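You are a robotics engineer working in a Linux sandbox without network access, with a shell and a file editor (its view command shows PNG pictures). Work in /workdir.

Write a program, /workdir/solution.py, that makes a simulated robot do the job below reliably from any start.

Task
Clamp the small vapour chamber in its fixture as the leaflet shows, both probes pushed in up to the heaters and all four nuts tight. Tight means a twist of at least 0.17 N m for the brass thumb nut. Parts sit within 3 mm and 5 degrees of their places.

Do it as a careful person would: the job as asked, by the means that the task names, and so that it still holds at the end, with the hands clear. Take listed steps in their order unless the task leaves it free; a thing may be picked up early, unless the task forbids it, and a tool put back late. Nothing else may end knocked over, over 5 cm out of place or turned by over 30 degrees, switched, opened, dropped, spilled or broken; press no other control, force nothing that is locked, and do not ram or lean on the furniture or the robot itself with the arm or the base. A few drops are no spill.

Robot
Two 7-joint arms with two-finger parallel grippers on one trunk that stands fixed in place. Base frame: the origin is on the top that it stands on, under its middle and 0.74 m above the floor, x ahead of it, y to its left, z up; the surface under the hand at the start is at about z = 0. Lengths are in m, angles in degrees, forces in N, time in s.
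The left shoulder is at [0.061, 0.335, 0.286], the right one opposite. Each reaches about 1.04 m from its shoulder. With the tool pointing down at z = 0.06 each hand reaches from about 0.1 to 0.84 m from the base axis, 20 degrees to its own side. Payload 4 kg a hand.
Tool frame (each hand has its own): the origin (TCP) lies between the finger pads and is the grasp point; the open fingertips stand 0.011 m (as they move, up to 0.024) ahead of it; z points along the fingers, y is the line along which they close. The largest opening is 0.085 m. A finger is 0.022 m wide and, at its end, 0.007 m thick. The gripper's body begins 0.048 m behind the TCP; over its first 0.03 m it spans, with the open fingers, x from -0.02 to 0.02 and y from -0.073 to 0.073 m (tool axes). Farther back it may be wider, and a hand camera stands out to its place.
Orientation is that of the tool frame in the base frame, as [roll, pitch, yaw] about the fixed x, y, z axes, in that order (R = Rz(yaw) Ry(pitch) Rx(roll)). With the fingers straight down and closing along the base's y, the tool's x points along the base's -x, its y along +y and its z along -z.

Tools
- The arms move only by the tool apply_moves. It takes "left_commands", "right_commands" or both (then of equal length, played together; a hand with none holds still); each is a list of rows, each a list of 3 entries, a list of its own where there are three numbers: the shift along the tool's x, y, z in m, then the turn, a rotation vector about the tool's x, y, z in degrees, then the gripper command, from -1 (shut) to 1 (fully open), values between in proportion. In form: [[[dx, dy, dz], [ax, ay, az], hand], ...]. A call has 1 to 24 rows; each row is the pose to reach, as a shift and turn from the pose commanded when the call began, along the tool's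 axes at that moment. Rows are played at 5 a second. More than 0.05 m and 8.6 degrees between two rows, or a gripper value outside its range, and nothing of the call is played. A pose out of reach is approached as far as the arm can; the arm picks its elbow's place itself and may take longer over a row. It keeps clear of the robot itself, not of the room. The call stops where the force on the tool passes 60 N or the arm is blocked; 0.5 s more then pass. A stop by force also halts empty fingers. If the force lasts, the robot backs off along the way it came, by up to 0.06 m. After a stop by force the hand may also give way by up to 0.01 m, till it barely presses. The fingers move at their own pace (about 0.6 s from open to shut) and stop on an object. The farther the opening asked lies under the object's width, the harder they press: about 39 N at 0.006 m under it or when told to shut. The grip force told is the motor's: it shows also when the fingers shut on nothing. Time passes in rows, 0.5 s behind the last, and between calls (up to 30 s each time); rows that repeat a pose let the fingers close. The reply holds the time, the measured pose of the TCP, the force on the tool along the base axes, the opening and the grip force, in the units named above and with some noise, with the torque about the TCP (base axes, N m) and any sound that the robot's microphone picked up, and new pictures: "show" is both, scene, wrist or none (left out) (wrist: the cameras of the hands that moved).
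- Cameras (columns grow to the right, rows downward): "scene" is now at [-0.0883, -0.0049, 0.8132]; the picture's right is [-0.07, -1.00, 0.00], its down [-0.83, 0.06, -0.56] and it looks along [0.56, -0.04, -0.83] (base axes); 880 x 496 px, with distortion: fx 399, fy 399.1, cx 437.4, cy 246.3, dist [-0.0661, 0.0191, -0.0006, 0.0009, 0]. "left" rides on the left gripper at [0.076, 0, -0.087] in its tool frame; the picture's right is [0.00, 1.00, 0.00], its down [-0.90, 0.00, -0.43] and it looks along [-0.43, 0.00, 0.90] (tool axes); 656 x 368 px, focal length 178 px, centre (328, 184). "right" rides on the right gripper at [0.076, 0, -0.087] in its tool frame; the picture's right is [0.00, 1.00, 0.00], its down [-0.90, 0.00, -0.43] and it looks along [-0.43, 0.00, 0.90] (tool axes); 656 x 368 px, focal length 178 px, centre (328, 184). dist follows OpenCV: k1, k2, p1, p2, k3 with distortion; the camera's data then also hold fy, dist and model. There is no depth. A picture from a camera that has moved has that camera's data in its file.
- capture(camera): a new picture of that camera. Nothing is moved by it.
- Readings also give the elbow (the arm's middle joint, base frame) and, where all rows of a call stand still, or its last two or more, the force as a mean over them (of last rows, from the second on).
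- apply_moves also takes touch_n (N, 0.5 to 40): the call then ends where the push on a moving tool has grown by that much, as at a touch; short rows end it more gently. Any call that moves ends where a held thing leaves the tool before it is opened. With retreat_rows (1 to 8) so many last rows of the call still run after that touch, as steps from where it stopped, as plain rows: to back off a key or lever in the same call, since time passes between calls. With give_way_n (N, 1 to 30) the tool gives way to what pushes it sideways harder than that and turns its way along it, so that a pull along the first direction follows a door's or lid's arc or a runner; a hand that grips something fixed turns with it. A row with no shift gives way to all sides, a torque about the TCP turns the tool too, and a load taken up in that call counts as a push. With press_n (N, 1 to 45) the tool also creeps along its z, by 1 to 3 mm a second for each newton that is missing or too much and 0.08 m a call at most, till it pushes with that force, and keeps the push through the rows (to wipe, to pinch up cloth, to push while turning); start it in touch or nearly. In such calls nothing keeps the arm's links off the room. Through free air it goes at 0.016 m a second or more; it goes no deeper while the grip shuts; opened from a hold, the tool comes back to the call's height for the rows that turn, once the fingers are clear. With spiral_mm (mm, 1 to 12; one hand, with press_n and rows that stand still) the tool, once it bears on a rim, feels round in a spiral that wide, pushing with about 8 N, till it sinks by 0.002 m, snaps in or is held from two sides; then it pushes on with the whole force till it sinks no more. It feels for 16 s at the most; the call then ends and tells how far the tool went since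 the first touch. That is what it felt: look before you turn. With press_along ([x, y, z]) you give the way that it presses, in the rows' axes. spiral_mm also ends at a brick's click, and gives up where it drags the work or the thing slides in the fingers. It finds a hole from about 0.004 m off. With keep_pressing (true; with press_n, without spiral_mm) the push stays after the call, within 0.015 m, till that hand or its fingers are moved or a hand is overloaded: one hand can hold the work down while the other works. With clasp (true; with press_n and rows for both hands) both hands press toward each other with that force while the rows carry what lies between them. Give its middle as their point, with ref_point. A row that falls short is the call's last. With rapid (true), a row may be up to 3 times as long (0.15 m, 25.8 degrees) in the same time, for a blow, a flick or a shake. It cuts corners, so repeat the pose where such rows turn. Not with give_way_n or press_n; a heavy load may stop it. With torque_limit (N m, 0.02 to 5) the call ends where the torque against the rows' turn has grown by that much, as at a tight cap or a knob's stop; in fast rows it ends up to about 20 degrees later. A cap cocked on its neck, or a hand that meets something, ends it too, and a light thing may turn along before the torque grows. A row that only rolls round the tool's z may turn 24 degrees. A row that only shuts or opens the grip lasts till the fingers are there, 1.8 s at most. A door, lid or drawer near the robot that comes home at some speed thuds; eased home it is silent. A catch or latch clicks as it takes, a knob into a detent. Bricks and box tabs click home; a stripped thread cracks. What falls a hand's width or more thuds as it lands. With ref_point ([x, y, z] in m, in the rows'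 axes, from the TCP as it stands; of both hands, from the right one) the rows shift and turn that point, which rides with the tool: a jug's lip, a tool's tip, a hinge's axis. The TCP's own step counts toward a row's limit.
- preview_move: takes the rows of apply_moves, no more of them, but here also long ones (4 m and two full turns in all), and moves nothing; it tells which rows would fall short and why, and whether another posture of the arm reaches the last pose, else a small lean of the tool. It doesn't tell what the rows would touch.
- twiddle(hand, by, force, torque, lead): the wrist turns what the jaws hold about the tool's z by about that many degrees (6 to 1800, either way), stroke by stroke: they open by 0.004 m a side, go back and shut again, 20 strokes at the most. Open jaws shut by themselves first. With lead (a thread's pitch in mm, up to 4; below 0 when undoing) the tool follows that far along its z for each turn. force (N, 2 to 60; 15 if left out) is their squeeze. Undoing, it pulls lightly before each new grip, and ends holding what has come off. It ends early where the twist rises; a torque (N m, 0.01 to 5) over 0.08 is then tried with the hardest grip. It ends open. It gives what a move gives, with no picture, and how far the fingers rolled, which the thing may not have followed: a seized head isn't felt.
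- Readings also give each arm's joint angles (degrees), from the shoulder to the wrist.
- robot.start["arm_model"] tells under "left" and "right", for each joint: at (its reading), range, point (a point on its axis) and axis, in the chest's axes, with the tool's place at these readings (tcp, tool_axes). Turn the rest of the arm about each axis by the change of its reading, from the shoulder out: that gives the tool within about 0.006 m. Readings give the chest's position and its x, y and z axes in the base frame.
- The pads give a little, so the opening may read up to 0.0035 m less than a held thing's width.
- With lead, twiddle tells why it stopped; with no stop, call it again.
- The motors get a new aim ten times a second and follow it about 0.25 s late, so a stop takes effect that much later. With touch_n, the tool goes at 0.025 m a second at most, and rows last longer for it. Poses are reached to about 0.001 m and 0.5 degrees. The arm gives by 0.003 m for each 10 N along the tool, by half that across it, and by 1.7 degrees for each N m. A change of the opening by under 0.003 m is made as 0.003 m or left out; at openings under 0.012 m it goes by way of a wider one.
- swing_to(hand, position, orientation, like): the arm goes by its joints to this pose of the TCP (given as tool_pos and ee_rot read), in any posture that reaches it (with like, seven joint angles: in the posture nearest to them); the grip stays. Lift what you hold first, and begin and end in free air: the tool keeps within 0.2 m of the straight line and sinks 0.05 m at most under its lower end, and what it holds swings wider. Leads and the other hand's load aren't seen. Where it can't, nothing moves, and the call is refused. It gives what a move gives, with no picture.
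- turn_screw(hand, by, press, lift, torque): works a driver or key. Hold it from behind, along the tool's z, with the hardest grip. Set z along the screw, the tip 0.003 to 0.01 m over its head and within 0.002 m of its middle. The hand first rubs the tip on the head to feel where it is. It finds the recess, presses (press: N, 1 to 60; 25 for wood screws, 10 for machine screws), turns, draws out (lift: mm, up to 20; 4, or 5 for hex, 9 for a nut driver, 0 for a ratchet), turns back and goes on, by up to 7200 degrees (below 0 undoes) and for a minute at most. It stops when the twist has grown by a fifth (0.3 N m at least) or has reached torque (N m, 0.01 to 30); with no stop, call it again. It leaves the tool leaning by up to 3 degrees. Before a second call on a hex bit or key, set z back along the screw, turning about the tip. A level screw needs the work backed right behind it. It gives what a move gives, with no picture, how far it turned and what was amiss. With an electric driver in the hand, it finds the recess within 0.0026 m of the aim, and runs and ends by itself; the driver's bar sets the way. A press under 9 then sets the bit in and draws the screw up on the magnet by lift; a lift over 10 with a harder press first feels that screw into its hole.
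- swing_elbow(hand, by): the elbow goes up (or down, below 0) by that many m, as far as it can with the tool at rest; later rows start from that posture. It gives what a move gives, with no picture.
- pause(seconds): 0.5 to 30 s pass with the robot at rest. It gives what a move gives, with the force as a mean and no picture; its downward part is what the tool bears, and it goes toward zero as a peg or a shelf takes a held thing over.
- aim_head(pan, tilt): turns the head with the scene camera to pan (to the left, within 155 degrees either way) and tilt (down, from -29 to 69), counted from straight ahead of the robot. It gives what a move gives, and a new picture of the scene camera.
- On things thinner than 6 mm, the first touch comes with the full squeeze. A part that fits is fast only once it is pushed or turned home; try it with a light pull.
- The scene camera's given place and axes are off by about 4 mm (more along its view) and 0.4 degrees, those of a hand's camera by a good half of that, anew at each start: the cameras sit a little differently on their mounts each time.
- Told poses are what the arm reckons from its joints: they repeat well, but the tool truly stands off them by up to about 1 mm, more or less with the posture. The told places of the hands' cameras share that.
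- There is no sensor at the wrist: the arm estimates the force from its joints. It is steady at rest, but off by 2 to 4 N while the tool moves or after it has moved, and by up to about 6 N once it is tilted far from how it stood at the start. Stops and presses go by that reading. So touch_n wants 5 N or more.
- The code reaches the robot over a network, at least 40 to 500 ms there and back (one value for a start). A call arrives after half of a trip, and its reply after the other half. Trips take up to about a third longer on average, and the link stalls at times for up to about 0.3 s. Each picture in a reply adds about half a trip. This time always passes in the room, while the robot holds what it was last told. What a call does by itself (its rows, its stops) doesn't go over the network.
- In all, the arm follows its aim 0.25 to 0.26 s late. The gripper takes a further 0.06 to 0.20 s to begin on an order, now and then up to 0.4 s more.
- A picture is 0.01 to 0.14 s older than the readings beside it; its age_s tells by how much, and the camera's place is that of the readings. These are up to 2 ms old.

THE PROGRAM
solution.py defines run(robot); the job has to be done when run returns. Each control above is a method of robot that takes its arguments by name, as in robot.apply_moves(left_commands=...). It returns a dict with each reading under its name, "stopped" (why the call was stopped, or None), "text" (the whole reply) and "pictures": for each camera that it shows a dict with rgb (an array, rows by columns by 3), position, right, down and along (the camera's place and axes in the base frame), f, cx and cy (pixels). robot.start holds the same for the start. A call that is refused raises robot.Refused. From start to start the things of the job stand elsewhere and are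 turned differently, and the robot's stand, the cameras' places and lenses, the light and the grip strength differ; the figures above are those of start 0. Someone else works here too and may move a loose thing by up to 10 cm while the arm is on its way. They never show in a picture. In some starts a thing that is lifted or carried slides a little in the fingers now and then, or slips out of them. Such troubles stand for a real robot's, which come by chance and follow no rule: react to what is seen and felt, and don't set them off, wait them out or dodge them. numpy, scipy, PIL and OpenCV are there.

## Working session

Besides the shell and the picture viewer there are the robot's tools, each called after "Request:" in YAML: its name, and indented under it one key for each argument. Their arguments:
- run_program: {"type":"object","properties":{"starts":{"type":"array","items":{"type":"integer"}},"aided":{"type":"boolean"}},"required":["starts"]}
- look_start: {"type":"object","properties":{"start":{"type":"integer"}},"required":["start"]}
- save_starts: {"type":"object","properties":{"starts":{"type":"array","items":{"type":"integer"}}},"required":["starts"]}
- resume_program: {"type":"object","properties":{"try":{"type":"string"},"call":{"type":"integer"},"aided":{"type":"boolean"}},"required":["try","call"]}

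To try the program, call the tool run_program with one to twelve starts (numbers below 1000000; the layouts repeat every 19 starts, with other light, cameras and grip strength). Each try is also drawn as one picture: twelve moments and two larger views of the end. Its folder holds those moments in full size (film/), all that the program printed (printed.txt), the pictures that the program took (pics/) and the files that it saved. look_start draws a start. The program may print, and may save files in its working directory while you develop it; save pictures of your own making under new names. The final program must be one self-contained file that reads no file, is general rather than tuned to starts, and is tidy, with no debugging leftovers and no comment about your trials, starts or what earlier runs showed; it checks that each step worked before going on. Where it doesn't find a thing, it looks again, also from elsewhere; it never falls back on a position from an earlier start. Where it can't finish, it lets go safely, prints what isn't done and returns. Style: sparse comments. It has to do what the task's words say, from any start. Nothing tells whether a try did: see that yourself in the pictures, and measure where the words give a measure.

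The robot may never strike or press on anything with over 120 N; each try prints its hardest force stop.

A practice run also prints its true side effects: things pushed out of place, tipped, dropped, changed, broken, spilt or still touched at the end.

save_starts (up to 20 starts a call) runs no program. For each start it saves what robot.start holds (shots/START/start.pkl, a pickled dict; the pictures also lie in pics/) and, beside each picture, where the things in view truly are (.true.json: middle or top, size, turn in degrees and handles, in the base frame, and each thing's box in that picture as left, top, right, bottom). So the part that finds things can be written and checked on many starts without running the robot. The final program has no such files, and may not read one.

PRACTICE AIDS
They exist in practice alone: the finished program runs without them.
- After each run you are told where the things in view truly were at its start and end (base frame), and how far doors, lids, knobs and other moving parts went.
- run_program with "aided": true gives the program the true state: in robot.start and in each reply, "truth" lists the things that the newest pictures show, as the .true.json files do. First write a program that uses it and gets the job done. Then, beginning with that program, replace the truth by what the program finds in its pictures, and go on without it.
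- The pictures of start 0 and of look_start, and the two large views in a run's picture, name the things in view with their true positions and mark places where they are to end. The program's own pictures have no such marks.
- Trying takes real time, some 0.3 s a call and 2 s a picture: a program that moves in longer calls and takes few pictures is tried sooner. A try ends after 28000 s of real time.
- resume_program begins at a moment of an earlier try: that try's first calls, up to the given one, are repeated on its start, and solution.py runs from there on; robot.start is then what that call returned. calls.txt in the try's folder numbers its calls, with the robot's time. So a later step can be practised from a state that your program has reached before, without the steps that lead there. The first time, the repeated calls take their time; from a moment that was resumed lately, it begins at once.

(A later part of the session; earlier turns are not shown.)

```bash
cd /workdir && cat src/d_plan.py src/e_bench.py
```

```text
# ---------------------------------------------------------------- planning

# How a part is held to be fitted: the hand's yaw on it, where the fingertips go, and the width between them.
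GRIPS = {
    "cradle": [(0, (0, 0, -4), 50), (90, (0, 0, -4), 80)],
    "heater": [(0, (x, 0, 4.5), 20) for x in (0, 2.5, -2.5)],
    "probe": [(180, (0, 0, -5), 16), (0, (0, 0, -5), 16)],
    "chamber": [(0, (0, 0, -1.8), 50), (180, (0, 0, -1.8), 50), (90, (0, -2.5, -1.8), 80), (-90, (0, -2.5, -1.8), 80)],
    "sink": [(0, (0, 0, 10), 50), (90, (0, 0, 10), 80)],
    "sleeve": [(0, (0, 0, 0), 16)],
    "nut": [(0, (0, 0, -3), 25)],
}
STAND_OFF = 48
LIFT = 10
STEEPEST = 64


class Grasp:
    """A way to hold a part: offset is the tool's pose in the part's frame."""

    def __init__(self, kind, yaw, spot, width, pitch=0.0, roll=0.0):
        self.width, self.cost = width, 0.0
        self.opening = min(WIDEST, width + 10)
        self.release = min(WIDEST, width + 5)
        low = spot[2] - 11 * abs(np.sin(np.radians(pitch)))
        bottom = {"chamber": -1.8, "sink": 7}.get(kind, 2 - SHAPES[kind].half[2])
        lift = max(0, bottom - low) * (abs(pitch) < STEEPEST and not roll)
        self.offset = frame(roll=roll) @ backed(tool(*(spot + lift * Z), yaw, pitch), tips(width))


def fine_grasps(kind):
    return [Grasp(kind, *grip, pitch) for pitch in ((0,) if kind == "nut" else (0, 12, -12)) for grip in GRIPS[kind]]


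@functools.cache
def rough_grasps(kind):
    """All the ways to hold a part well enough to put it somewhere else."""
    shape, grasps = SHAPES[kind], {}
    sides = {(yaw, spot[1], width, 0) for yaw, spot, width in GRIPS[kind]}
    sides |= {(yaw, 0, 25, 0) for yaw in (20, -20) if kind == "heater"}
    sides |= {(0, 0, 2 * shape.half[2], 90)} if kind in ("heater", "sleeve", "nut") else set()
    for (yaw, y, width, roll), pitch in itertools.product(sorted(sides), [*range(-180, 180, 15), 8, -8]):
        flats = FINS if kind == "sink" else shape.boxes[0]
        if not SYMMETRY[kind]:
            flats = np.diag([5, 5, shape.half[2], 1]) if roll else flats @ np.diag([0.2, 0.2, 1, 1])
        pad = lattice(1, 0.1, 11 * X, 15 * Z) + (tips(width) - 15) * Z
        axes = tool(0, 0, 0, yaw, pitch)[:3, :3]
        for back, aside in itertools.product((-6, 0, 4, 8, 16, 28), (0, 0.4, -0.4)):
            spot = flats[:3, 3] + y * Y + axes @ (aside * shape.half[:2].min(), 0, -back)
            grasp = Grasp(kind, yaw, spot, width, pitch, roll)
            touch = apply(grasp.offset, pad)
            touch = touch[(np.abs(apply(inv(flats), touch)) < 1).all(1)]
            if len(touch) >= 8 and gap(grasp.offset @ hand(grasp.opening), shape.boxes[:1 + (kind == "sink")]) > 1:
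                grasp.cost = 100 / (len(touch) + 6) + norm(touch.mean(0) - flats[:3, 3]) / 8 + 4 * (yaw % 90 > 0)
                grasps[grasp.offset.round().tobytes()] = grasp
    return list(grasps.values())


def slant(poses):
    """How far tools lean from pointing straight down; infinite beyond what will do over a bench."""
    angle = np.degrees(np.arccos(np.clip(-poses[..., 2, 2], -1, 1)))
    return np.where(angle < STEEPEST, angle, np.inf)


def clearance(arm, pose, opening, room, load=NO_BOXES):
    """The room left around the hand and its load; none if the arm's links come near anything."""
    boxes = pose @ hand(opening)
    heights = corners(boxes)[..., 2]
    if heights.min() < -0.8 or gap(arm.limbs(pose), room) < 8:
        return -1.0
    return min(gap(np.r_[boxes, pose @ load], np.r_[room, TRUNK, arm.column]), heights[4:].min())


def strain(arm, pose, opening, room):
    """The cost of working at a pose and coming there along the tool; infinite where that is not possible."""
    if slant(pose) == np.inf or arm.slack(pose) < 0:
        return np.inf
    slack, free = min(arm.slack(pose), arm.slack(backed(pose, STAND_OFF))), np.inf
    for by in (0, 0.5, 1):
        free = min(free, clearance(arm, backed(pose, by * STAND_OFF), opening, room))
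        if slack < 0 or free < 0.3:
            return np.inf
    setbacks = sum(2 + 6 * (norm(turn_between(pose, p)) < 25) for p in arm.shunned if distance(pose, p) < 60)
    return (slant(pose) / 8 + 12 / (free + 1) + 60 / (slack + 10) + max(0.0, abs(arm.roll(pose) - 180) - 130) / 20
            + max(0.0, -arm.sign * pose[1, 3] / 100) + setbacks)


def options(arm, kind, pose, grasp, opening, room):
    """The feasible ways to have a part at that pose in that grasp, as (cost, twin pose)."""
    costs = [(strain(arm, twin @ grasp.offset, opening, room), twin) for twin in twins(kind, pose)]
    return [c for c in costs if c[0] < np.inf]


def vantages(arm, spot, height, sight, room):
    """Tool poses from which the hand's camera has a spot in that line of sight, the easiest first."""
    poses = []
    for pitch, yaw in itertools.product((0, 20, -20, 40), range(0, 360, 20)):
        pose = tool(0, 0, 0, yaw, pitch)
        line = pose[:3, :3] @ (*sight, 1)
        pose[:3, 3] = spot + line * height / line[2] - pose[:3, :3] @ CAMERA[:3, 3]
        if arm.slack(pose) > 0 and clearance(arm, pose, WIDEST, room) > 18:
            cost = abs(pitch) / 5 + 60 / (arm.slack(pose) + 10) + abs(arm.roll(pose) - 180) / 100
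            poses.append((cost + abs(wrap(yaw - yaw_of(arm.aim))) / 80, pose))
    return [pose for _, pose in sorted(poses, key=lambda p: p[0])]


def track(arm, start, stops, goal, step):
    """Poses from start to goal by way of the stops; the tool has done its turning before the last stretch."""
    points = np.array([start[:2, 3], *stops, goal[:2, 3]])
    marks = np.r_[0, np.cumsum(norm(np.diff(points, axis=0), axis=1) + 0.01)]
    turned, spin = max(marks[-1] - 110, 0.3 * marks[-1]), arm.spin(start, goal)
    poses, share = [start], 0.0
    for mark in np.union1d(marks[1:], turned):
        before, share = share, min(1.0, mark / turned)
        pose = blend(start, goal, share, spin)
        pose[:2, 3] = [np.interp(mark, marks, p) for p in points.T]
        pose[2, 3] = np.interp(mark, marks[[0, -1]], (start[2, 3], goal[2, 3]))
        poses += between(poses[-1], pose, step, (share - before) * spin)
    return poses


def flight(arm, start, stops, goal, opening, load, room):
    """A track raised just enough to clear everything, and its cost.

    A load is kept low and over bare mat, where a fall does least harm.
    """
    step, margin, floor = (22, 10, LIFT) if len(load) else (40, 18, 45)
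    poses = track(arm, start, stops, goal, step)
    least = min(0, arm.slack(start), arm.slack(goal)) - 5
    ends = [(max(clearance(arm, moved(end, up * Z), opening, room, load) for up in (0, 20, 40)), end) for end in (start, goal)]
    body = np.r_[hand(opening), load]
    heights, lowest = [], []
    for pose in poses:
        lowest.append(pose[2, 3] + floor - corners(pose @ body)[..., 2].min())
        z = lowest[-1] if len(load) else max(lowest[-1], pose[2, 3])
        while z > lowest[-1] + 25 and arm.slack(at_height(pose, z + 25)) < least:
            z -= 25
        needed = min([margin] + [free - 1 + 0.1 * distance(pose, end) for free, end in ends])
        while (free := clearance(arm, at_height(pose, z), opening, room, load)) < needed:
            z += max(3, needed - free, (z - lowest[-1]) / 8)
            if z > SAFE_HEIGHT + 60:
                return np.inf, None
        if arm.slack(at_height(pose, z)) < least:
            return np.inf, None
        heights.append(z)
    count = np.arange(len(poses))
    heights = (heights - step * np.maximum(0, np.abs(count - count[:, None]) - 1) * 1.5).max(1)
    poses = [start] + [at_height(p, z) for p, z in zip(poses, heights)] + [goal]
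    if min(arm.slack(p) for p in poses) < least:
        return np.inf, None
    over = [len(load) and gap(moved(p, (low - z - floor + 2) * Z) @ load, room) < 8 for p, z, low in zip(poses[1:], heights, lowest)]
    lengths = norm(np.diff([p[:3, 3] for p in poses], axis=0), axis=1)
    risks = 1 + (heights - lowest) / 20 + 4 * np.array(over)
    rows = [p for a, b in zip(poses, poses[1:]) if not np.allclose(a, b, atol=0.01) for p in between(a, b, step + 8)]
    return lengths @ np.r_[risks, risks[-1]], rows + [goal]


def routes(arm, start, goal, opening, load, room):
    """Ways through free air from start to goal, the best first."""
    a, b = start[:2, 3], goal[:2, 3]
    gates = list(b + circle(150, 8))
    vias = list((a + b) / 2 + circle(60 + 0.25 * norm(b - a), 8))
    vias += [p for p in arm.shoulder[:2] + circle(430, 12) if p[0] > arm.shoulder[0] + 100]
    choices = [(p,) for p in gates + vias] + list(itertools.product(vias, gates))
    choices = [()] + sorted(choices, key=lambda stops: norm(np.diff([a, *stops, b], axis=0), axis=1).sum() + 60 * len(stops))
    batch = 24 if len(load) else 1
    for first in range(0, 72, batch):
        found = [flight(arm, start, stops, goal, opening, load, room) for stops in choices[first:first + batch]]
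        yield from (rows for cost, rows in sorted(found, key=lambda f: f[0]) if rows)


# ---------------------------------------------------------------- the bench

class Step:
    """A part's seat in the fixture, how far it goes in from which side, and how much of that is thread."""

    def __init__(self, name, kind, seat, depth, way=Z, thread=0.0):
        self.name, self.kind, self.seat, self.depth, self.way, self.thread = name, kind, seat, depth, way, thread


STEPS = ([Step("cradle", "cradle", frame(0, 0, 21, 90), 35.5)]
         + [Step(f"heater {n}", "heater", frame(0, y, 29.5), 12) for n, y in enumerate(POCKETS, 1)]
         + [Step(f"probe {n}", "probe", frame(-73.5, y, 20.3), 16, -X) for n, y in enumerate(POCKETS, 1)]
         + [Step("chamber", "chamber", frame(0, 0, 43.25, -90), 6.5), Step("heat sink", "sink", frame(0, 0, 49, 90), 43)]
         + [Step(f"sleeve {n}", "sleeve", frame(x, y, 66), 35) for n, (x, y) in enumerate(STUDS, 1)]
         + [Step(f"nut {n}", "nut", frame(x, y, 87.5), 9, thread=6.5) for n, (x, y) in enumerate(STUDS, 1)])


class Bench:
    """What is known of the bench: the fixture, the leaflet, the loose parts and the steps that are done."""

    def __init__(self, fixture, leaflet):
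        self.fixture, self.leaflet = fixture, leaflet
        self.loose, self.done, self.duds, self.views = [], [], [], []

    def open_steps(self, kind=None):
        return [step for step in STEPS if step not in self.done and kind in (None, step.kind)]

    def seat(self, step):
        return self.fixture @ step.seat

    def way(self, step):
        return self.fixture[:3, :3] @ step.way

    def fitted(self, steps):
        return np.concatenate([NO_BOXES] + [self.seat(step) @ SHAPES[step.kind].boxes for step in steps])

    def room(self, without=None):
        parts = [p for kind in NEEDED for n, p in enumerate(self.candidates(kind))
                 if p is not without and (p.score > 0.55 or p.score > 0.25 and n < len(self.open_steps(kind)))]
        return np.concatenate([self.fixture @ PLATE.boxes, self.fixture @ REST, self.fitted(self.done),
                               self.leaflet @ LEAFLET.boxes] + [p.boxes for p in parts])

    def on_fixture(self, spot, margin=0.0):
        x, y, _ = apply(inv(self.fixture), spot)
        return abs(x + 23) < 75 + margin and abs(y) < 90 + margin or abs(x + 23) < 14 and abs(y) < 116

    def open_mat(self, spot):
        """Whether a loose part may lie at a spot."""
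        x, y, _ = apply(inv(self.leaflet), spot)
        behind = x > 210 or x > 30 and abs(y) < 200
        x, y, _ = apply(inv(self.fixture), spot)
        return not (behind or self.on_fixture(spot)) and x > -480 and abs(y) < 650 and 75 < norm(spot[:2]) < 1100 and spot[0] > -20

    def note(self, view):
        """Brings the list of loose parts up to date with a picture, and tells which of them it shows."""
        known = view.cover(np.r_[view.screens, self.fixture @ PLATE.boxes[:2], self.fixture @ REST[:1]])
        view = view.behind(self.fixture @ PLATE.boxes[:1], self.fitted(self.done), self.leaflet @ LEAFLET.boxes[:1])
        self.views = self.views[-11:] + [view]
        found = [seen_again(p, view) for p in self.loose if view.sees(p.spot[None])[0] and view.pixel(p.spot) < CLOSE]
        for kind in NEEDED:
            for spot, yaw in proposals(view, kind, known & (COLOUR[kind] in ("pale", "black"))) if self.open_steps(kind) else ():
                if self.open_mat(spot) and view.pixel(spot) < 3.5 and view.sees(spot[None] * (1, 1, 2))[0]:
                    found.append(recognise(kind, spot, yaw, view))
        found = sifted(p for p in found if p.studied or p.kind == "chamber" or gap(p.boxes[:1], self.fixture @ REST) > -1)
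        self.loose = [old for old in self.loose if not old.gone(view)
                      and not any(old.overlaps(new) and new.merit + 0.1 > old.merit for new in found)]
        self.loose += [new for new in found if not any(new.overlaps(old) for old in self.loose)]
        return found

    def add(self, part):
        self.forget(part)
        self.loose.append(part)

    def forget(self, part):
        self.loose = [p for p in self.loose if not p.overlaps(part) or p.kind != part.kind and p.score > 0.55]

    def trust(self, part):
        return part.merit - 0.3 * sum(kind == part.kind and norm(spot - part.spot) < 30 for kind, spot in self.duds)

    def candidates(self, kind):
        """The loose parts of a kind, the surest first."""
        return sorted((p for p in self.loose if p.kind == kind), key=lambda p: -self.trust(p))

    def strays(self):
        """The parts that lie astray on the fixture, the topmost first."""
        return sorted((p for p in self.loose if p.studied and self.on_fixture(p.spot, 15)), key=lambda p: -p.spot[2])

    def standing_out(self, part, step):
        """How far a part that has entered a seat still stands out of it; None if it has not entered."""
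        seat, way = self.seat(step), self.way(step)
        offset = part.spot - seat[:3, 3]
        out = offset @ way
        turn = norm(turn_between(nearest_twin(part.kind, part.pose, seat), seat))
        entered = part.kind == step.kind and turn < (7 if SYMMETRY[part.kind] else 12) and norm(offset - out * way) < 2.5
        return out if entered and -3 < out < step.depth + 1 else None

    def study(self, kind, spot, views):
        """The part of this kind that the views show near a spot, apart from the things that are known."""
        parts = [p for other in NEEDED for p in self.candidates(other)[:len(self.open_steps(other)) - (other == kind)]
                 if p.score > 0.55 and (p.on_mat or other != kind)]
        mimics = [self.fitted(s for s in self.done if COLOUR[s.kind] == COLOUR[kind] or s.kind in SHINY),
                  self.fixture @ (PLATE.boxes if kind == "sleeve" else PLATE.screens), self.fixture @ REST,
                  self.leaflet @ LEAFLET.boxes[:1], TRUNK] + [p.boxes for p in parts]
        known = mimics + [self.fitted(self.done), self.fixture @ PLATE.boxes]
        screens = self.fitted(self.done), self.fixture @ np.r_[PLATE.boxes[:1], PLATE.screens], self.leaflet @ LEAFLET.boxes[:1]
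        seats = [moved(self.seat(step), out * self.way(step)) for step in self.open_steps(kind) for out in np.arange(0, step.depth, 2.5)]
        return study(kind, spot, [view.behind(*screens) for view in views], np.concatenate(known), np.concatenate(mimics),
                     seats * int(self.on_fixture(spot, 60)), self.fixture[2, 3] + np.array([0, PLATE_TOP]))

    def sits(self, step, views):
        """Whether pictures show the part in its seat; None if they cannot tell."""
        seat, shape = self.seat(step), SHAPES[step.kind]
        views = [view.behind(self.fitted(s for s in self.done if STEPS.index(s) > STEPS.index(step))) for view in views]
        views = [view for view in views if view.sees(upper_face(step.kind, seat)).mean() > 0.6]
        if not views:
            return None
        pose = fit(shape, seat, views, (1.5, 1.5, 1.5 * (len(views) > 1), 0, 0, 1.5), 2)
        return max(support(shape, pose, view) for view in views) > 0.3 and norm((pose - seat)[:3, 3]) < 2.7

    def free_spots(self, part):
        """Spots of bare mat where a part can be set down, those on its way to the fixture first."""
        room, size = self.room(part), norm(part.shape.half[:2]) + 25
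        spots = [apply(self.fixture, s) for s in lattice(360, 30) - 23 * X if -200 < s[0] < 100]
        for spot in sorted(spots, key=lambda s: norm(s - part.spot) + 1.3 * norm(s - self.fixture[:3, 3])):
            rim = spot + level(np.r_[circle(size, 12), circle(size / 2, 6)], 0)
            if (self.open_mat(spot) and gap(frame(*spot)[None] @ box((-size, size), (-size, size), (0, 30)), room) > 5
                    and any((view.sees(rim) & view.has("mat", rim)).mean() > 0.9 for view in self.views)):
                yield spot
```

```bash
cd /workdir && sed -n 1,420p src/f_job.py
```

```text
# ---------------------------------------------------------------- the job

TWIST = 0.3
PATIENCE = 36
STUDY_SIGHTS = ((-0.25, 0), (0.1, 0.65), (-0.3, -0.7))


class Plan:
    """An arm takes a part from pick to place: the seat of the step, or without a step a spot on the mat."""

    def __init__(self, cost, arm, part, grasp, pick, place, step=None):
        self.cost, self.arm, self.part, self.grasp = cost, arm, part, grasp
        self.pick, self.place, self.step = pick, place, step
        self.held = inv(grasp.offset)
        self.entered, self.route = False, []


class Job:
    def __init__(self, robot):
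        self.robot = robot
        self.arms = [Arm(robot, side) for side in ("left", "right")]
        self.active, self.bench = None, None
        self.fixtures = {}
        self.disturbed, self.taken_up = False, 0.0

    # ------------------------------------------------------------ getting about

    def room(self, arm, without=None):
        other = self.arms[arm is self.arms[0]]
        pose = other.home if other is self.active else other.aim
        boxes = np.r_[pose @ hand(WIDEST), other.limbs(pose), other.column]
        return np.r_[boxes, self.bench.room(without)] if self.bench else boxes

    def route(self, arm, start, goal, opening, load, without=None):
        """A way that is free and that the robot's own preview passes."""
        found = routes(arm, start, goal, opening, load, self.room(arm, without))
        return next((poses for poses in itertools.islice(found, 5) if arm.reaches(poses)), None)

    def go(self, arm, goal, route=None):
        """Takes an arm through free air to a pose. The other arm goes home first."""
        if self.active not in (arm, None):
            self.park()
        self.active = arm
        if arm in self.fixtures:
            self.bench.fixture = self.fixtures[arm]
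        route = route or self.route(arm, arm.aim, goal, round(arm.holding or arm.opening), arm.load)
        if route is None and not arm.holding and self.straighten(arm):
            route = self.route(arm, arm.aim, goal, round(arm.opening), NO_BOXES)
        arrived = route is not None and arm.play(route)
        arm.check_load()
        if not arrived:
            arm.shunned.append(goal)
            raise Trouble(f"the {arm.side} arm " + ("was stopped on its way" if route else "finds no way"))
        if norm((arm.aim - arm.pose)[:3, 3]) > 1.5:
            arm.settle(goal, 1)

    def straighten(self, arm):
        """Rises above everything and swings home into a plain posture."""
        outward = arm.aim[:2, 3] - arm.shoulder[:2]
        above = tool(*(arm.shoulder[:2] + 460 * outward / norm(outward)), SAFE_HEIGHT, yaw_of(arm.aim))
        for high in (arm.home, above, at_height(arm.aim, SAFE_HEIGHT)):
            route = self.route(arm, arm.aim, high, round(arm.opening), NO_BOXES)
            if route and arm.play(route):
                arm.swing(arm.home)
                return True
        return False

    def park(self):
        arm = self.active
        if arm:
            self.go(arm, arm.home)
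            if arm.joints[1] < 0 or max(abs(arm.joints[2]), abs(arm.joints[4])) > 60:
                arm.swing(arm.home)
        self.active = None

    # ------------------------------------------------------------ looking

    def scene(self, pan=None, tilt=None):
        self.park()
        reply = self.robot.capture(camera="scene") if pan is None else self.robot.aim_head(pan=pan, tilt=tilt)
        return View(reply["pictures"]["scene"], np.concatenate([arm.pose @ hand(WIDEST) for arm in self.arms]))

    def look_at(self, arm, spot, height, sight=STUDY_SIGHTS[0], unlike=()):
        """A picture of a spot from so high above it, with the hand turned otherwise than in the given views."""
        poses = [pose for pose in vantages(arm, spot, height, sight, self.room(arm))
                 if all(abs(wrap(yaw_of(pose) - yaw_of(view.tool))) > 75 for view in unlike)]
        arm.opening = WIDEST
        for pose in poses[:9:3]:
            with contextlib.suppress(Trouble):
                self.go(arm, pose)
                return arm.look()
        raise Trouble(f"the {arm.side} hand cannot look there")

    def views_of(self, spot, height, sights):
        """Pictures of a spot along these lines of sight, by whichever hand gets there."""
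        for arm in sorted(self.arms, key=lambda a: abs(norm((a.shoulder - spot)[:2]) - 480) - 120 * (a is self.active)):
            views = []
            for sight in sights:
                with contextlib.suppress(Trouble):
                    views.append(self.look_at(arm, spot, height, sight))
            if len(views) >= min(2, len(sights)):
                return views
        return []

    def survey(self):
        for arm in self.arms:
            arm.move(at_height(arm.aim, SAFE_HEIGHT))
        for arm in self.arms:
            self.go(arm, arm.home)
        for aim in ((), (0, 60), (-35, 55), (35, 55), (0, 42)):
            scene = self.scene(*aim)
            poses, sure = find_fixture(scene)
            if sure > 0.45:
                break
        else:
            raise Trouble("the fixture is not to be seen")
        leaflets = [find_leaflet(scene, pose) for pose in poses]
        front = int(leaflets[1][1] > leaflets[0][1])
        self.bench = Bench(poses[front], leaflets[front][0])
        self.bench.note(scene)
        for arm in self.arms:
            self.gauge(arm)

    def gauge(self, arm):
        """Measures the fixture with this arm's own camera, from three sides."""
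        pose, views = self.bench.fixture, []
        for height in (300, 220, 220):
            views.append(self.look_at(arm, apply(pose, -23 * X), height, unlike=views))
            if len(views) == 1:
                guesses = [pose @ frame(yaw=a) for a in (-3, -1.5, 0, 1.5, 3)]
                pose = fit(PLATE, best_match(PLATE, guesses, lattice(30, 2), views[0]), views)
        pose = fit(PLATE, pose, views, (3, 3, 1, 0, 0, 2), reach=2)
        if min(support(PLATE, pose, view) for view in views) < 0.45:
            raise Trouble("the fixture cannot be measured")
        self.bench.fixture = self.fixtures[arm] = pose
        self.bench.leaflet = fit(LEAFLET, self.bench.leaflet, views, (10, 10, 0, 0, 0, 2), reach=6)
        for view in views:
            self.bench.note(view)

    def glance(self, spot, height=260):
        for view in self.views_of(spot * (1, 1, 0), height, STUDY_SIGHTS[:1]):
            self.bench.note(view)

    def locate(self, kind, spot):
        """Studies from several sides where a part lies near a spot, and how."""
        bench, best, views = self.bench, Part(kind, frame(), 0.25), []
        for _ in range(2):
            fresh = self.views_of(np.r_[spot[:2], 40 * bench.on_fixture(spot, 40)], 185, STUDY_SIGHTS)
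            views += fresh
            part = bench.study(kind, spot, fresh) if fresh else None
            if part is None or part.score < 0.15:
                break
            best = part if part.score > best.score - 0.1 * best.studied else best
            if norm((part.spot - spot)[:2]) < 70:
                break
            spot = part.spot
        if best.studied:
            bench.add(best)
            for step in bench.open_steps(kind):
                out = bench.standing_out(best, step)
                if out is not None and out < 1.3 and best.score > 0.4 and not step.thread:
                    bench.forget(best)
                    bench.done.append(step)
        for view in views:
            bench.note(view)

    def follow(self, clue):
        """Looks closely at what may be a part, and takes it for none if it still does not show as one."""
        bench = self.bench
        for look, *where in ((self.glance, clue.spot, 200), (self.locate, clue.kind, clue.spot)):
            look(*where)
            merits = [p.merit for p in bench.candidates(clue.kind) if p.overlaps(clue)]
            if not merits or max(merits) > 0.15:
                return
        bench.duds += [(clue.kind, clue.spot)] * 2

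    def search(self, kind, last=None):
        """The loose parts of a kind; looks further and further afield till one is known."""
        bench, wanted = self.bench, len(self.bench.open_steps(kind))
        looks = [(self.glance, last, 280)] if last is not None else []
        looks += [(lambda *aim: bench.note(self.scene(*aim)), *aim) for aim in ((0, 60), (-35, 62), (35, 62), (0, 45))]
        spots = [apply(bench.fixture, (x, y, 0)) for y in (330, -330, 0) for x in (-200, 100)]
        spots = [spot for spot in spots if bench.open_mat(spot)]
        looks += [(self.glance, spot) for spot in spots]
        looks += [(self.locate, kind, spot) for spot in [apply(bench.fixture, -23 * X)] + spots]
        for look, *where in looks + [(lambda: None,)]:
            for clue in bench.candidates(kind)[:4]:
                if clue in bench.loose and -0.35 < bench.trust(clue) <= bench.trust(bench.candidates(kind)[0]) < 0.15:
                    self.follow(clue)
            parts = [p for p in bench.candidates(kind) if bench.trust(p) >= 0.15]
            if parts or len(bench.open_steps(kind)) < wanted:
                return parts[:len(bench.open_steps(kind))]
            look(*where)
        bench.duds = []
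        raise Trouble(f"no {kind} is to be found")

    def audit(self):
        """Looks whether all that was fitted is still in its seat, and where the rest has gone."""
        bench = self.bench
        views = self.views_of(apply(bench.fixture, (-23, 0, 40)), 200, STUDY_SIGHTS)
        for step in [step for step in bench.done[::-1] if bench.sits(step, views) is False]:
            print(f"The {step.name} is not seen in its seat.")
            bench.done.remove(step)
            self.locate(step.kind, bench.seat(step)[:3, 3])
        self.disturbed = False

    # ------------------------------------------------------------ planning

    def plan(self, part, step):
        """The best way to seat a part, or else to set it down where it can be taken anew."""
        plan = None
        for other in self.bench.open_steps(step.kind):
            if (out := self.bench.standing_out(part, other)) is not None:
                plan = self.plan_on(part, other, out)
        if plan is None and part.kind == step.kind and part.upright and part.on_mat:
            plan = self.plan_direct(part, step, fine_grasps(part.kind), part)
        return plan or self.plan_relay(part)

    def plan_direct(self, part, step, grasps, without):
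        plans = []
        for arm, grasp in itertools.product(self.arms, grasps):
            room = self.room(arm, without)
            picks = options(arm, part.kind, part.pose, grasp, grasp.opening, room)
            puts = options(arm, part.kind, self.bench.seat(step), grasp, grasp.release, room) if picks else []
            for (a, pick), (b, place) in itertools.product(picks, puts):
                spin = abs(arm.roll(pick @ grasp.offset) - arm.roll(place @ grasp.offset))
                plans.append(Plan(a + b + spin / 200 + (arm is not self.active), arm, part, grasp, pick, place, step))
        return min(plans, key=lambda p: p.cost, default=None)

    def plan_on(self, part, step, out):
        """A way to take hold of a part that has entered its seat, to bring it home."""
        shift = out * self.bench.way(step)
        plans = [Plan(cost + (arm is not self.active), arm, part, grasp, pick, moved(pick, -shift), step)
                 for arm, grasp in itertools.product(self.arms, fine_grasps(part.kind))
                 for cost, pick in options(arm, part.kind, moved(self.bench.seat(step), shift), grasp, grasp.release, self.room(arm, part))]
        for plan in plans:
            plan.entered = True
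        return min(plans, key=lambda p: p.cost, default=None)

    def places(self, part, stance):
        """Poses on the mat for a part in that stance; upright ones are such that it can be fitted from there."""
        step = self.bench.open_steps(part.kind)[0]
        upright = stance[2, 2] > 0.99
        for spot in itertools.islice(self.bench.free_spots(part), 0, 60, 4):
            for yaw in range(0, SYMMETRY[part.kind] or 1 if upright else 360, 45):
                place = frame(*spot, yaw) @ frame(z=rest_height(part.kind, stance)) @ stance
                if not upright or self.plan_direct(Part(part.kind, place), step, fine_grasps(part.kind)[:2], part):
                    yield place

    def plan_relay(self, part):
        """A way to move a part to a better spot: upright if that can be done in one go, or else nearer to that."""
        kind, best = part.kind, None
        halfway = [frame(roll=90)] if kind in ("heater", "sleeve", "nut") else [frame(pitch=a) for a in (60, -60) if part.pose[2, 2] < 0]
        for stance in [np.eye(4)] + halfway:
            places = list(itertools.islice(self.places(part, stance), 16))
            ways = [(grasp.cost + (lean + slant(twins(kind, stance) @ grasp.offset).min()) / 8, grasp, pick)
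                    for grasp in rough_grasps(kind)
                    for pick, lean in zip(twins(kind, part.pose), slant(twins(kind, part.pose) @ grasp.offset))]
            rooms = {arm: self.room(arm, part) for arm in self.arms}
            for least, grasp, pick in sorted((w for w in ways if w[0] < np.inf), key=lambda w: w[0]):
                if best and best.cost < least + 8:
                    break
                for arm, room in rooms.items():
                    cost = grasp.cost + strain(arm, pick @ grasp.offset, grasp.opening, room) + (arm is not self.active)
                    if cost < (best.cost - 2 if best else np.inf):
                        put, place = self.best_place(arm, part, pick, grasp, places)
                        if cost + put < (best.cost if best else np.inf):
                            best = Plan(cost + put, arm, part, grasp, pick, place)
            if best:
                return best
        return None

    def best_place(self, arm, part, pick, grasp, places):
        room, roll, found = self.room(arm, part), arm.roll(pick @ grasp.offset), []
        for n, place in enumerate(places):
            found += [(cost + n / 8 + abs(arm.roll(twin @ grasp.offset) - roll) / 100, twin)
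                      for cost, twin in options(arm, part.kind, place, grasp, grasp.opening, room)]
            if len(found) > 6:
                break
        return min(found, key=lambda f: f[0], default=(np.inf, None))

    def hover(self, plan):
        """Where the tool pauses before the part goes into its place."""
        before = self.bench.way(plan.step) * (plan.step.depth + 10) if plan.step else LIFT * Z
        return moved(plan.place @ inv(plan.held), before)

    # ------------------------------------------------------------ handling

    def approach(self, step):
        """Brings a hand over the next part to be moved, till a close look agrees with the plan."""
        bench, last = self.bench, None
        for _ in range(10):
            parts = bench.strays()[:1] or self.search(step.kind, last)
            if step in bench.done or not parts:
                return None
            parts.sort(key=lambda p: norm(p.spot - (bench.seat(step)[:3, 3] if last is None else last)) - 300 * bench.trust(p))
            sure = [part for part in parts if part.studied or part.upright and part.on_mat]
            plan = next(filter(None, (self.plan(part, step) for part in sure)), None)
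            part = plan.part if plan else parts[0]
            last = part.spot
            if plan:
                arm, before = plan.arm, bench.fixture
                arm.opening = min(WIDEST, max(55, plan.grasp.width + 30))
                self.go(arm, backed(plan.pick @ plan.grasp.offset, STAND_OFF))
                if plan.step:
                    plan.place = bench.fixture @ inv(before) @ plan.place
                view = arm.look()
                seen = [p for p in bench.note(view) if p.kind == part.kind and p.overlaps(part) and (p.studied or p.score > 0.55)]
                if seen and self.agrees(plan, seen[0], view):
                    return plan
                if seen or part.gone(view):
                    continue
            bench.duds += [(part.kind, part.spot)] * (part in sure)
            bench.forget(part)
            self.locate(part.kind, part.spot)
        raise Trouble(f"no {step.kind} can be taken")

    def agrees(self, plan, part, view):
        """Whether the plan suits a part as it is seen now; if so, the plan is brought up to date."""
        arm, kind, grasp = plan.arm, part.kind, plan.grasp
        self.bench.add(part)
        pose = part.pose
        if part.on_mat:
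            pose = at_height(pose, self.bench.fixture[2, 3] + rest_height(kind, pose))
            pose = fit(part.shape, pose, [view], steady(kind, pose), 1.5)
        if plan.entered:
            out = self.bench.standing_out(part, plan.step)
            pose = pose if out is None else moved(plan.place, out * self.bench.way(plan.step))
        pick = nearest_twin(kind, pose, plan.pick)
        if distance(pick, plan.pick) > 8 or norm(turn_between(pick, plan.pick)) > 12:
            return False
        plan.part, plan.pick = part, pick
        goal = pick @ grasp.offset
        if strain(arm, goal, grasp.release if plan.entered else grasp.opening, self.room(arm, part)) == np.inf:
            return False
        if not plan.entered:
            plan.route = self.route(arm, moved(goal, LIFT * Z), self.hover(plan), grasp.width, plan.held @ part.shape.boxes, part)
        if plan.route is None or not arm.reaches([goal, plan.place @ grasp.offset][:1 + plan.entered]):
            arm.shunned += [goal, plan.place @ grasp.offset]
            return False
        return True

    def take(self, plan):
        arm, grasp, kind = plan.arm, plan.grasp, plan.part.kind
        goal = plan.pick @ grasp.offset
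        self.bench.forget(plan.part)
        arm.opening = grasp.release if plan.entered else grasp.opening
        arm.move(backed(goal, STAND_OFF - 8), 8)
        arm.feel(goal, 12)
        if norm((arm.pose - goal)[:3, 3]) > 3:
            arm.shunned.append(goal)
            raise Trouble(f"the fingers met something above the {kind}")
        arm.settle(goal, 0.7)
        plan.held[[0, 2], 3] = (inv(arm.pose) @ plan.pick)[[0, 2], 3]
        arm.grip(0)
        if not -3.5 < arm.width - grasp.width < 2 and (plan.step or abs(arm.width - grasp.width) > 6):
            arm.shunned.append(goal)
            raise Trouble(f"the fingers closed to {arm.width:.0f} mm on the {kind}")
        arm.load, arm.holding = plan.held @ plan.part.shape.boxes, arm.width
        self.check_hold(plan)

    def carry(self, plan):
        arm = plan.arm
        free = arm.move(moved(arm.aim, LIFT * Z), 5, touch_n=20)
        arm.check_load()
        if not free:
            raise Trouble(f"the {plan.part.kind} is stuck")
        self.go(arm, self.hover(plan), plan.route and plan.route[:-1] + [self.hover(plan)])

    def check_hold(self, plan):
        """Looks how the part sits between the fingers."""
        view, shape = plan.arm.look(), plan.part.shape
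        plan.arm.check_load()
        seen = inv(view.tool) @ fit(shape, view.tool @ plan.held, [view], (3, 1, 0, 0, 0, 0), 2, view.tool[:3, :3])
        plan.held[0, 3] += 0.4 * (seen - plan.held)[0, 3]

    def push(self, plan, aside=(0, 0, 0)):
        """Feels the held part home, and tells whether it got there."""
        arm, way = plan.arm, self.bench.way(plan.step)
        goal = moved(plan.place @ inv(plan.held), plan.step.thread * way + aside)
        if (arm.pose - goal)[:3, 3] @ way > -1:
            arm.feel(moved(goal, -3 * way), 8, 3.8)
        arm.check_load()
        return (arm.pose - goal)[:3, 3] @ way < 1.5

    def insert(self, plan):
        """Puts the held part into its seat; where it does not enter, a little to one side or the other."""
        arm, step = plan.arm, plan.step
        way = self.bench.way(step)
        if plan.entered and self.push(plan):
            return
        across = self.bench.fixture[:3, 1] if step.kind == "probe" else np.cross(plan.place[:3, :3] @ plan.held[1, :3], way)
        for a, b in ((0, 0), (1.2, 0), (-1.2, 0), (0, 1), (0, -1)):
            if a or b or plan.entered:
                arm.feel(moved(arm.aim, way * ((self.hover(plan) - arm.aim)[:3, 3] @ way)), 20)
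            self.check_hold(plan)
            aside = a * across + b * np.cross(way, across)
            arm.settle(moved(plan.place @ inv(plan.held), way * (step.depth + 1.5) + aside))
            if self.push(plan, aside):
                return
        arm.feel(moved(arm.aim, way * ((self.hover(plan) - arm.aim)[:3, 3] @ way)), 20)
        arm.shunned.append(plan.place @ plan.grasp.offset)
        raise Trouble(f"the {step.name} does not go in")

    def screw(self, plan):
        """Runs a nut down its stud till it is tight on its sleeve."""
        arm = plan.arm
        arm.load, arm.holding = NO_BOXES, 0
        for _ in range(5):
            tight = arm.twiddle(1080, TWIST)
            self.taken_up = max(self.taken_up, arm.reply.get("fingers rolled", 0))
            if tight:
                return
        raise Trouble(f"the {plan.step.name} does not get tight")

    def set_down(self, plan):
        arm = plan.arm
        arm.feel(moved(plan.place @ inv(plan.held), -6 * Z), 7)
```

```bash
cd /workdir && sed -n 420,540p src/f_job.py; cat src/b_wstudy.py; cat tmp/harness.py tmp/inject.py
```

```text
        arm.feel(moved(plan.place @ inv(plan.held), -6 * Z), 7)
        arm.check_load()
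        self.let_go(arm, max(plan.grasp.opening, arm.width + 10))
        if plan.part.studied:
            self.locate(plan.part.kind, plan.place[:3, 3])
        else:
            self.bench.add(Part(plan.part.kind, plan.place, 0.6))

    def let_go(self, arm, opening):
        arm.load, arm.holding = NO_BOXES, 0
        arm.grip(min(WIDEST, opening))
        arm.feel(backed(arm.aim, 12), 20)
        arm.move(backed(arm.aim, STAND_OFF - 12), 12)

    def put_aside(self, plan):
        """Sets the held part down on the mat, or failing that on what is under it."""
        arm, part = plan.arm, Part(plan.part.kind, plan.arm.pose @ plan.held, studied=True)
        stance = np.eye(4) if plan.step else frame(yaw=-yaw_of(plan.place)) @ moved(plan.place, -plan.place[:3, 3])
        places = list(itertools.islice(self.places(part, stance), 16))
        plan.part, plan.step = part, None
        for _ in range(3):
            plan.place = self.best_place(arm, part, part.pose, plan.grasp, places)[1]
            with contextlib.suppress(Trouble):
                if arm.holding and plan.place is not None:
                    self.go(arm, self.hover(plan))
                    return self.set_down(plan)
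        if arm.holding:
            arm.feel(moved(arm.aim, -part.spot[2] * Z), 7)
        self.release(plan)

    def release(self, plan):
        """Gets the hand clear of a part that it has lost or missed, and finds the part again."""
        arm = plan.arm
        spot = (arm.pose @ plan.held)[:3, 3]
        self.disturbed |= self.bench.on_fixture(spot, 40)
        self.let_go(arm, max(arm.opening, arm.width + 5))
        self.locate(plan.part.kind, spot)

    def do(self, step):
        """Moves one part: into its seat, or to where it can be taken better."""
        plan = self.approach(step)
        if plan is None:
            return
        arm, step = plan.arm, plan.step
        self.disturbed |= self.bench.on_fixture(plan.part.spot, 15) and not plan.entered
        try:
            self.take(plan)
            if not plan.entered:
                self.carry(plan)
            if not step:
                return self.set_down(plan)
            self.insert(plan)
            if step.thread:
                self.screw(plan)
        except Trouble as trouble:
            print(f"Trying again: {trouble}.")
            self.disturbed |= self.bench.on_fixture(arm.pose[:3, 3])
            return self.put_aside(plan) if arm.holding else self.release(plan)
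        self.let_go(arm, max(plan.grasp.release, arm.opening))
        if self.bench.sits(step, [arm.look()]):
            self.bench.done.append(step)
        else:
            self.locate(step.kind, plan.place[:3, 3])

    def build(self):
        """Works through the open steps in their order, as long as there is headway."""
        bench, tries = self.bench, collections.Counter()
        while steps := bench.open_steps():
            tries[steps[0]] += 1
            if tries[steps[0]] > PATIENCE:
                raise Trouble(f"the {steps[0].name} does not get into its seat")
            try:
                if self.disturbed and not bench.strays():
                    self.audit()
                else:
                    self.do(steps[0])
            except Trouble as trouble:
                print(f"Trying again: {trouble}.")
                tries[steps[0]] += PATIENCE // 4
            if steps[0] in bench.done:
                bench.duds = []
                for arm in self.arms:
                    arm.shunned = []

    def retighten(self):
        """Goes round the nuts till none turns any more, since each one that is drawn down eases the others."""
        for _ in range(3):
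            self.taken_up = 0.0
            for step in STEPS:
                if step.thread:
                    self.bench.done.remove(step)
                    self.bench.add(Part(step.kind, self.bench.seat(step), 0.5, studied=True))
                    self.build()
            if self.taken_up < 8:
                break

    def work(self):
        self.survey()
        self.build()
        self.retighten()
        self.audit()
        self.build()


def run(robot):
    job = Job(robot)
    try:
        job.work()
        print("The stack is built and clamped.")
    except Trouble as trouble:
        steps = job.bench.open_steps() if job.bench else STEPS
        print(f"Not finished, since {trouble}. Not done: {', '.join(step.name for step in steps)}.")
    with contextlib.suppress(Trouble):
        job.park()


# ---------------------------------------------------------------- parts that have fallen

def blot(kind, view, known, mimics):
    """A map of a view: above 0 where it shows what may be an unknown part of this kind, below 0 where it does not.

    known are the boxes of all known things, mimics those of the things that may show the part's colour.
    """
    covered, doubtful = (cv2.dilate(view.cover(b).astype(np.uint8), np.ones((5, 5), np.uint8)) > 0 for b in (known, mimics))
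    own = view.colours[COLOUR[kind]] & ~(covered & view.colours["red"] & (kind != "cradle"))
    own = cv2.morphologyEx(own.astype(np.uint8), cv2.MORPH_OPEN, np.ones((2, 2), np.uint8))
    own = cv2.morphologyEx(own, cv2.MORPH_CLOSE, np.ones((5, 5), np.uint8))
    cv2.drawContours(own, cv2.findContours(own, cv2.RETR_EXTERNAL, cv2.CHAIN_APPROX_SIMPLE)[0], -1, 1, -1)
    return np.select([view.colours["mat"] & (own == 0), doubtful, own > 0, ~covered, view.colours["gleam"]], [-1.5, 0, 1, 0.7, 0], -0.6)


def block(centre, reach, count):
    """A lattice of points in space."""
    ticks = [np.linspace(c - r, c + r, n) for c, r, n in zip(centre, np.broadcast_to(reach, 3), np.broadcast_to(count, 3))]
    return np.stack(np.meshgrid(*ticks, indexing="ij"), -1)


def votes(points, views, blots):
    """What the blots of the views that see them say of points in space."""
    flat = points.reshape(-1, 3)
    seen = np.array([view.sees(flat) for view in views])
    said = np.array([b[view.at(flat)] for view, b in zip(views, blots)])
    return ((said * seen).sum(0) / np.maximum(seen.sum(0), 2)).reshape(points.shape[:-1])


def likely_spots(kind, spot, views, blots):
    """The places near a spot on which the blots of the views meet, the likeliest first."""
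    half = SHAPES[kind].half
    points = block((spot[0], spot[1], 54), (180, 180, 52), (91, 91, 27))
    mass = ndimage.gaussian_filter(np.clip(votes(points, views, blots) - 0.4, 0, 0.5), half.mean() / 7, mode="constant")
    mass /= 1 + (norm((points - spot)[..., :2], axis=-1) / 150) ** 2
    while mass.max() > 0.015:
        centre = points.reshape(-1, 3)[mass.argmax()]
        mass[norm(points - centre, axis=-1) < norm(half) + 8] = 0
        yield centre


def outline_poses(kind, centre, views, blots):
    """Poses near a point in which a part best fills its blots: some for each of its stances, and some at any tilt."""
    half, count = SHAPES[kind].half, 41
    reach = 1.3 * norm(half) + 12
    points = block(centre, reach, count)
    field = ndimage.gaussian_filter(votes(points, views, blots) - (points[..., 2] < 0), 0.6)
    inner = block((0, 0, 0), 0.85, (5, 4, 3)).reshape(-1, 3)
    if not SYMMETRY[kind]:
        inner = np.concatenate([level(circle(0.85, 12), z) for z in (-0.85, 0, 0.85)])
    inner = np.concatenate([apply(b, inner[::1 + 3 * n]) for n, b in enumerate(SHAPES[kind].boxes[:1 + (kind in ("sink", "nut"))])])

    def worth(turns, spots):
        cells = (np.einsum("nij,kj->ink", turns.as_matrix(), inner) + (spots - centre + reach).T[..., None]) * (count - 1) / (2 * reach)
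        return ndimage.map_coordinates(field, cells, order=1, cval=-1.5).mean(1)

    rng = np.random.default_rng(0)
    groups = [(Rotation.from_euler("xz", [(roll, a) for a in range(0, 360, 5)], degrees=True), Z, 5) for roll in STANCES[kind]]
    for turns, axes, wanted in groups + [(Rotation.random(500, rng), 1, 30)]:
        spots = centre + rng.normal(0, 2, (len(turns), 3))
        best = worth(turns, spots)
        for spread in np.geomspace(1, 0.1, 60):
            new_turns = Rotation.from_rotvec(rng.normal(0, 0.25 * spread, spots.shape) * axes) * turns
            new_spots = spots + rng.normal(0, 0.15 * half.max() * spread, spots.shape)
            scores = worth(new_turns, new_spots)
            better = scores > best
            turns[better], spots[better], best[better] = new_turns[better], new_spots[better], scores[better]
        poses = []
        for n in np.argsort(-best)[:150]:
            pose = moved(frame(*spots[n]), turn=turns[n].as_rotvec(degrees=True))
            if len(poses) < wanted and all(norm(turn_between(nearest_twin(kind, pose, p), p)) > 12 for p in poses):
                poses.append(pose)
        yield from poses


def rating(kind, pose, views, blots):
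    """How well several views agree with a part in about that pose that fills its blots."""
    total = 0.0
    for view, b in zip(views, blots):
        near = fit(SHAPES[kind], pose, [view], (0.5, 0.5, 0, 0, 0, 0), 1.5)
        total += likeness(kind, near, view) * (1 - np.maximum(b[surroundings(kind, near, view)], 0).mean())
    return total / max(1.8, sum(np.sqrt(shown(kind, pose, view)) for view in views))


def examined(kind, pose, views, blots, floors):
    """A part fitted to the views from that pose, and rated. One that rests on a floor is the likelier."""
    square = resting(kind, pose)
    pose = fit(SHAPES[kind], pose, views, (4, 4, 4, 12 * (not square), 12 * (not square), 12))
    score, heights = rating(kind, pose, views, blots), pose[2, 3] - rest_height(kind, pose) - floors
    lift = heights[np.abs(heights).argmin()]
    if square and abs(lift) < 3.5:
        pose = moved(pose, -lift * Z)
    else:
        score *= 0.85 if heights[0] > -3 else 0.6
    return Part(kind, nearest_twin(kind, pose, np.eye(4)), score, studied=True)


def study(kind, spot, views, known, mimics, seats, floors):
    """Finds a part near a spot, however it lies, from several views. seats are poses that it may have slid into."""
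    blots = [blot(kind, view, known, mimics) for view in views]
    seated = [fit(SHAPES[kind], pose, views, (0.7, 0.7, 1, 1, 1, 1), 2) for pose in seats]
    parts = [Part(kind, pose, rating(kind, pose, views, blots), studied=True) for pose in seated]
    for centre in itertools.islice(likely_spots(kind, spot, views, blots), 4):
        parts += [examined(kind, pose, views, blots, floors) for pose in outline_poses(kind, centre, views, blots)]
        if max(part.score for part in parts) > 0.6:
            break
    return max(parts, key=lambda part: part.score, default=None)


import pickle, time, sys, traceback
np.set_printoptions(precision=1, suppress=True, linewidth=200)
LOG, STATE = [], {'t': 0.0, 'n': 0}
def print(*a):
    import builtins; builtins.print(*a); say('PRINT', *a)
def say(*a):
    import builtins
    with open('trace.txt', 'a') as f: builtins.print(f"{STATE['n']:4d} {STATE['t']:6.1f}", *a, file=f)
def rel(a, b):
    d = inv(a) @ b
    return np.r_[d[:3, 3], turn_between(np.eye(4), d)]
def brief(x):
    if isinstance(x, Arm): return x.side[0].upper()
    if isinstance(x, Step): return x.name
    if isinstance(x, Part): return f'{x.kind}{x.spot} y{yaw_of(x.pose):.0f} t{tilt_of(x.pose):.0f} s{x.score:.2f} p{x.pixel:.1f}' + 'S' * bool(x.studied)
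    if isinstance(x, Plan): return f'<{brief(x.arm)} c{x.cost:.1f} {brief(x.part)} w{x.grasp.width} t{slant(x.pick@x.grasp.offset):.0f},{slant(x.place@x.grasp.offset):.0f} {x.step.name if x.step else "via"+brief(x.place)}{" ENTERED"*x.entered}>'
    if isinstance(x, np.ndarray) and x.shape == (4, 4): return f'{x[:3, 3]}y{yaw_of(x):.0f}t{tilt_of(x):.0f}'
    if isinstance(x, np.ndarray) and x.size < 8: return str(x)
    if isinstance(x, (str, int, float, bool, np.bool_, type(None))): return str(x)[:12]
    return ''
class Spy:
    def __init__(self, robot): self.r = robot; self.start = robot.start; self.Refused = robot.Refused
    def __getattr__(self, name):
        def call(**k):
            STATE['n'] += 1
            try: r = STATE.get('inject', lambda r, name, k: None)(self.r, name, k) or getattr(self.r, name)(**k)
            except self.r.Refused as e:
                say('REFUSED', name, str(e)[:200]); raise
            STATE['t'] = r.get('time', STATE['t']); STATE['reply'] = r
            odd = {a: b for a, b in r.items() if not a.startswith(('left', 'right', 'chest', 'head', 'time', 'text', 'pictures', 'truth', 'stopped', 'taken'))}
            if name == 'preview_move':
                if 'every row' not in r['text']: say('PREVIEW', r['text'][:220].replace('\n', ' '))
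            elif r.get('stopped') or odd:
                s = 'left' if 'left_commands' in k or k.get('hand') == 'left' else 'right'
                if not ('touch_n' in k and 'as was asked' in str(r['stopped']) and not odd):
                    say('  .', name, str(r.get('stopped'))[:160], str(odd)[:300], r.get(s + '_tool_pos'), r.get(s + '_force'), r.get(s + '_moment'), r.get(s + '_gripper_width'))
            if name in ('swing_to', 'aim_head'): say('  .', name, k)
            return r
        return call
def traced(cls, name, after=None):
    f = getattr(cls, name)
    def g(self, *a, **k):
        t0 = time.process_time()
        try: r = f(self, *a, **k)
        except Trouble as e:
            say('TROUBLE in', name, e); raise
        text = after(self, r, *a) if after else ' '.join(map(brief, a)) + ' -> ' + brief(r)
        if text: say(name, text, f'cpu{time.process_time() - t0:.0f}' * (time.process_time() - t0 > 3))
        return r
    setattr(cls, name, g)
def logged(self, view):
    job = STATE['job']; fr = sys._getframe(2); names = []
    plan = None
    while fr:
        if fr.f_code.co_name not in ('g', 'look', 'call'): names.append(fr.f_code.co_name)
        plan = plan or fr.f_locals.get('plan')
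        fr = fr.f_back
    LOG.append(dict(tag='/'.join(names[:4]), n=STATE['n'], side=self.side, told=view.tool @ CAMERA, pose=view.pose, tool=view.tool, width=self.width,
                    truth=STATE['reply'].get('truth'), fixture=job.bench.fixture, leaflet=job.bench.leaflet, done=[s.name for s in job.bench.done],
                    loose=[(p.kind, p.pose, p.score, p.pixel, p.studied) for p in job.bench.loose],
                    plan=plan and dict(kind=plan.part.kind, pick=plan.pick, place=plan.place, held=plan.held.copy(), step=plan.step and plan.step.name)))
    pickle.dump(LOG, open('log.pkl', 'wb'))
def census(job):
    return ' '.join(f'{k}:' + ','.join(f'{p.score:.1f}' for p in job.bench.candidates(k) if p.score > 0.25) for k in NEEDED)
def instrument():
    traced(Arm, 'look', logged)
    traced(Arm, 'feel', lambda s, r, goal, *a: norm(rel(goal, s.pose)[:3]) > 4.2 and f'{rel(goal, s.pose)} F{s.force}')
    traced(Job, 'gauge', lambda s, r, arm: f'{brief(arm)} {brief(s.bench.fixture)} leaflet {brief(s.bench.leaflet)} mount {np.median(arm.mounts, 0)} {census(s)}')
    traced(Job, 'plan', lambda s, r, part, *a: brief(r) if r else 'NONE ' + brief(part))
    traced(Job, 'agrees', lambda s, r, plan, part, v: (not r or part.score < 0.6) and f'{r} {brief(part)}')
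    traced(Job, 'take', lambda s, r, plan: f'w{plan.arm.width:.1f} held {rel(inv(plan.grasp.offset), plan.held)} j{plan.arm.joints.round()}')
    traced(Job, 'check_hold', lambda s, r, plan: norm(rel(inv(plan.grasp.offset), plan.held)) > 1.2 and f'w{plan.arm.width:.1f} {rel(inv(plan.grasp.offset), plan.held)}')
    traced(Job, 'insert', lambda s, r, plan: f'{plan.step.name} {rel(plan.place, plan.arm.pose @ plan.held)}')
    for n in ('glance', 'follow', 'straighten', 'audit'): traced(Job, n)
    for n in ('set_down', 'put_aside', 'screw'): traced(Job, n, lambda *a: '.')
    traced(Job, 'go', lambda *a: None)
    traced(Bench, 'sits', lambda s, r, step, v: None if r or r is None else f'{step.name} False')
    def studied(s, part, kind, spot, views):
        F = lambda c: apply(inv(s.fixture), c).round()
        near = [f"{F(np.multiply(t['centre'], 1000))}t{t['tilt']}" for t in STATE['reply'].get('truth') or [] if t['name'].endswith(kind) and norm(np.multiply(t['centre'], 1000)[:2] - spot[:2]) < 200]
        mid = part and apply(part.pose, dict(probe=(24, 0, 0), chamber=(7, 0, 0), sink=(0, 0, 12)).get(kind, (0, 0, 0)))
        return f'{kind} {spot} ' + (f'F{F(mid)}t{np.degrees(np.arccos(np.clip(part.pose[2, 2], -1, 1))):.0f} s{part.score:.2f}' if part else 'NONE') + ' TRUTH ' + ' '.join(near)
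    traced(Bench, 'study', studied)
    init = Job.__init__
    def keep(self, robot): init(self, robot); STATE['job'] = self
    Job.__init__ = keep
plain_run = run
def run(robot):
    instrument()
    try: plain_run(Spy(robot))
    except Exception: say(traceback.format_exc()); print(traceback.format_exc()[-600:])
    say('END cpu', round(time.process_time()))

CHANCE, PHASES = 0.5, ('route', 'end', 'end', 'hover', 'hover', 'push')
def inject(robot, name, k):
    drop = STATE.get('drop')
    if name != 'apply_moves' or not drop: return None
    arm, key = drop['arm'], drop['arm'].side + '_commands'
    if not arm.holding: STATE['drop'] = None; return None
    if key not in k: return None
    names, fr = [], sys._getframe()
    while fr: names.append(fr.f_code.co_name); fr = fr.f_back
    rows, rng, phase = k[key], STATE['rng'], drop['phase']
    if phase in ('route', 'end') and 'go' in names and 'settle' not in names:
        if drop['row'] >= len(rows): drop['row'] -= len(rows); return None
        at = drop['row']
    elif phase == 'hover' and 'settle' in names and 'insert' in names: at = 0
    elif phase == 'push' and 'push' in names: at = int(rng.integers(0, max(1, len(rows) // 2)))
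    else: return None
    STATE['drop'] = None
    grip = float(min(1, 2 * (arm.holding + 8) / 85 - 1))
    rows = [[a, b, grip if n >= max(0, at - 1) else g] for n, (a, b, g) in enumerate(rows[:at + 2])]
    robot.apply_moves(**{**k, key: rows + rows[-1:] * (len(rows) < 2)})
    r = dict(robot.apply_moves(**{key: [[[0, 0, 0], [0, 0, 0], -1]] * 2}))
    r['stopped'] = f'INJECTED {phase}: left the tool'
    return r
plain_carry = Job.carry
def carry(self, plan):
    rng = STATE.setdefault('rng', np.random.default_rng(int(abs(self.bench.fixture[0, 3]) * 1e4) % 100000))
    key = plan.step.name if plan.step else None
    count = STATE.setdefault('drops', collections.Counter())
    if plan.step and count[key] < 2 and rng.random() < CHANCE:
        count[key] += 1
        phase, n = PHASES[rng.integers(len(PHASES))], len(plan.route)
        STATE['drop'] = dict(arm=plan.arm, phase=phase, row=int(rng.integers(0, n) if phase == 'route' else rng.integers(max(0, n - 5), n)))
    plain_carry(self, plan)
Job.carry = carry
STATE['inject'] = inject
```

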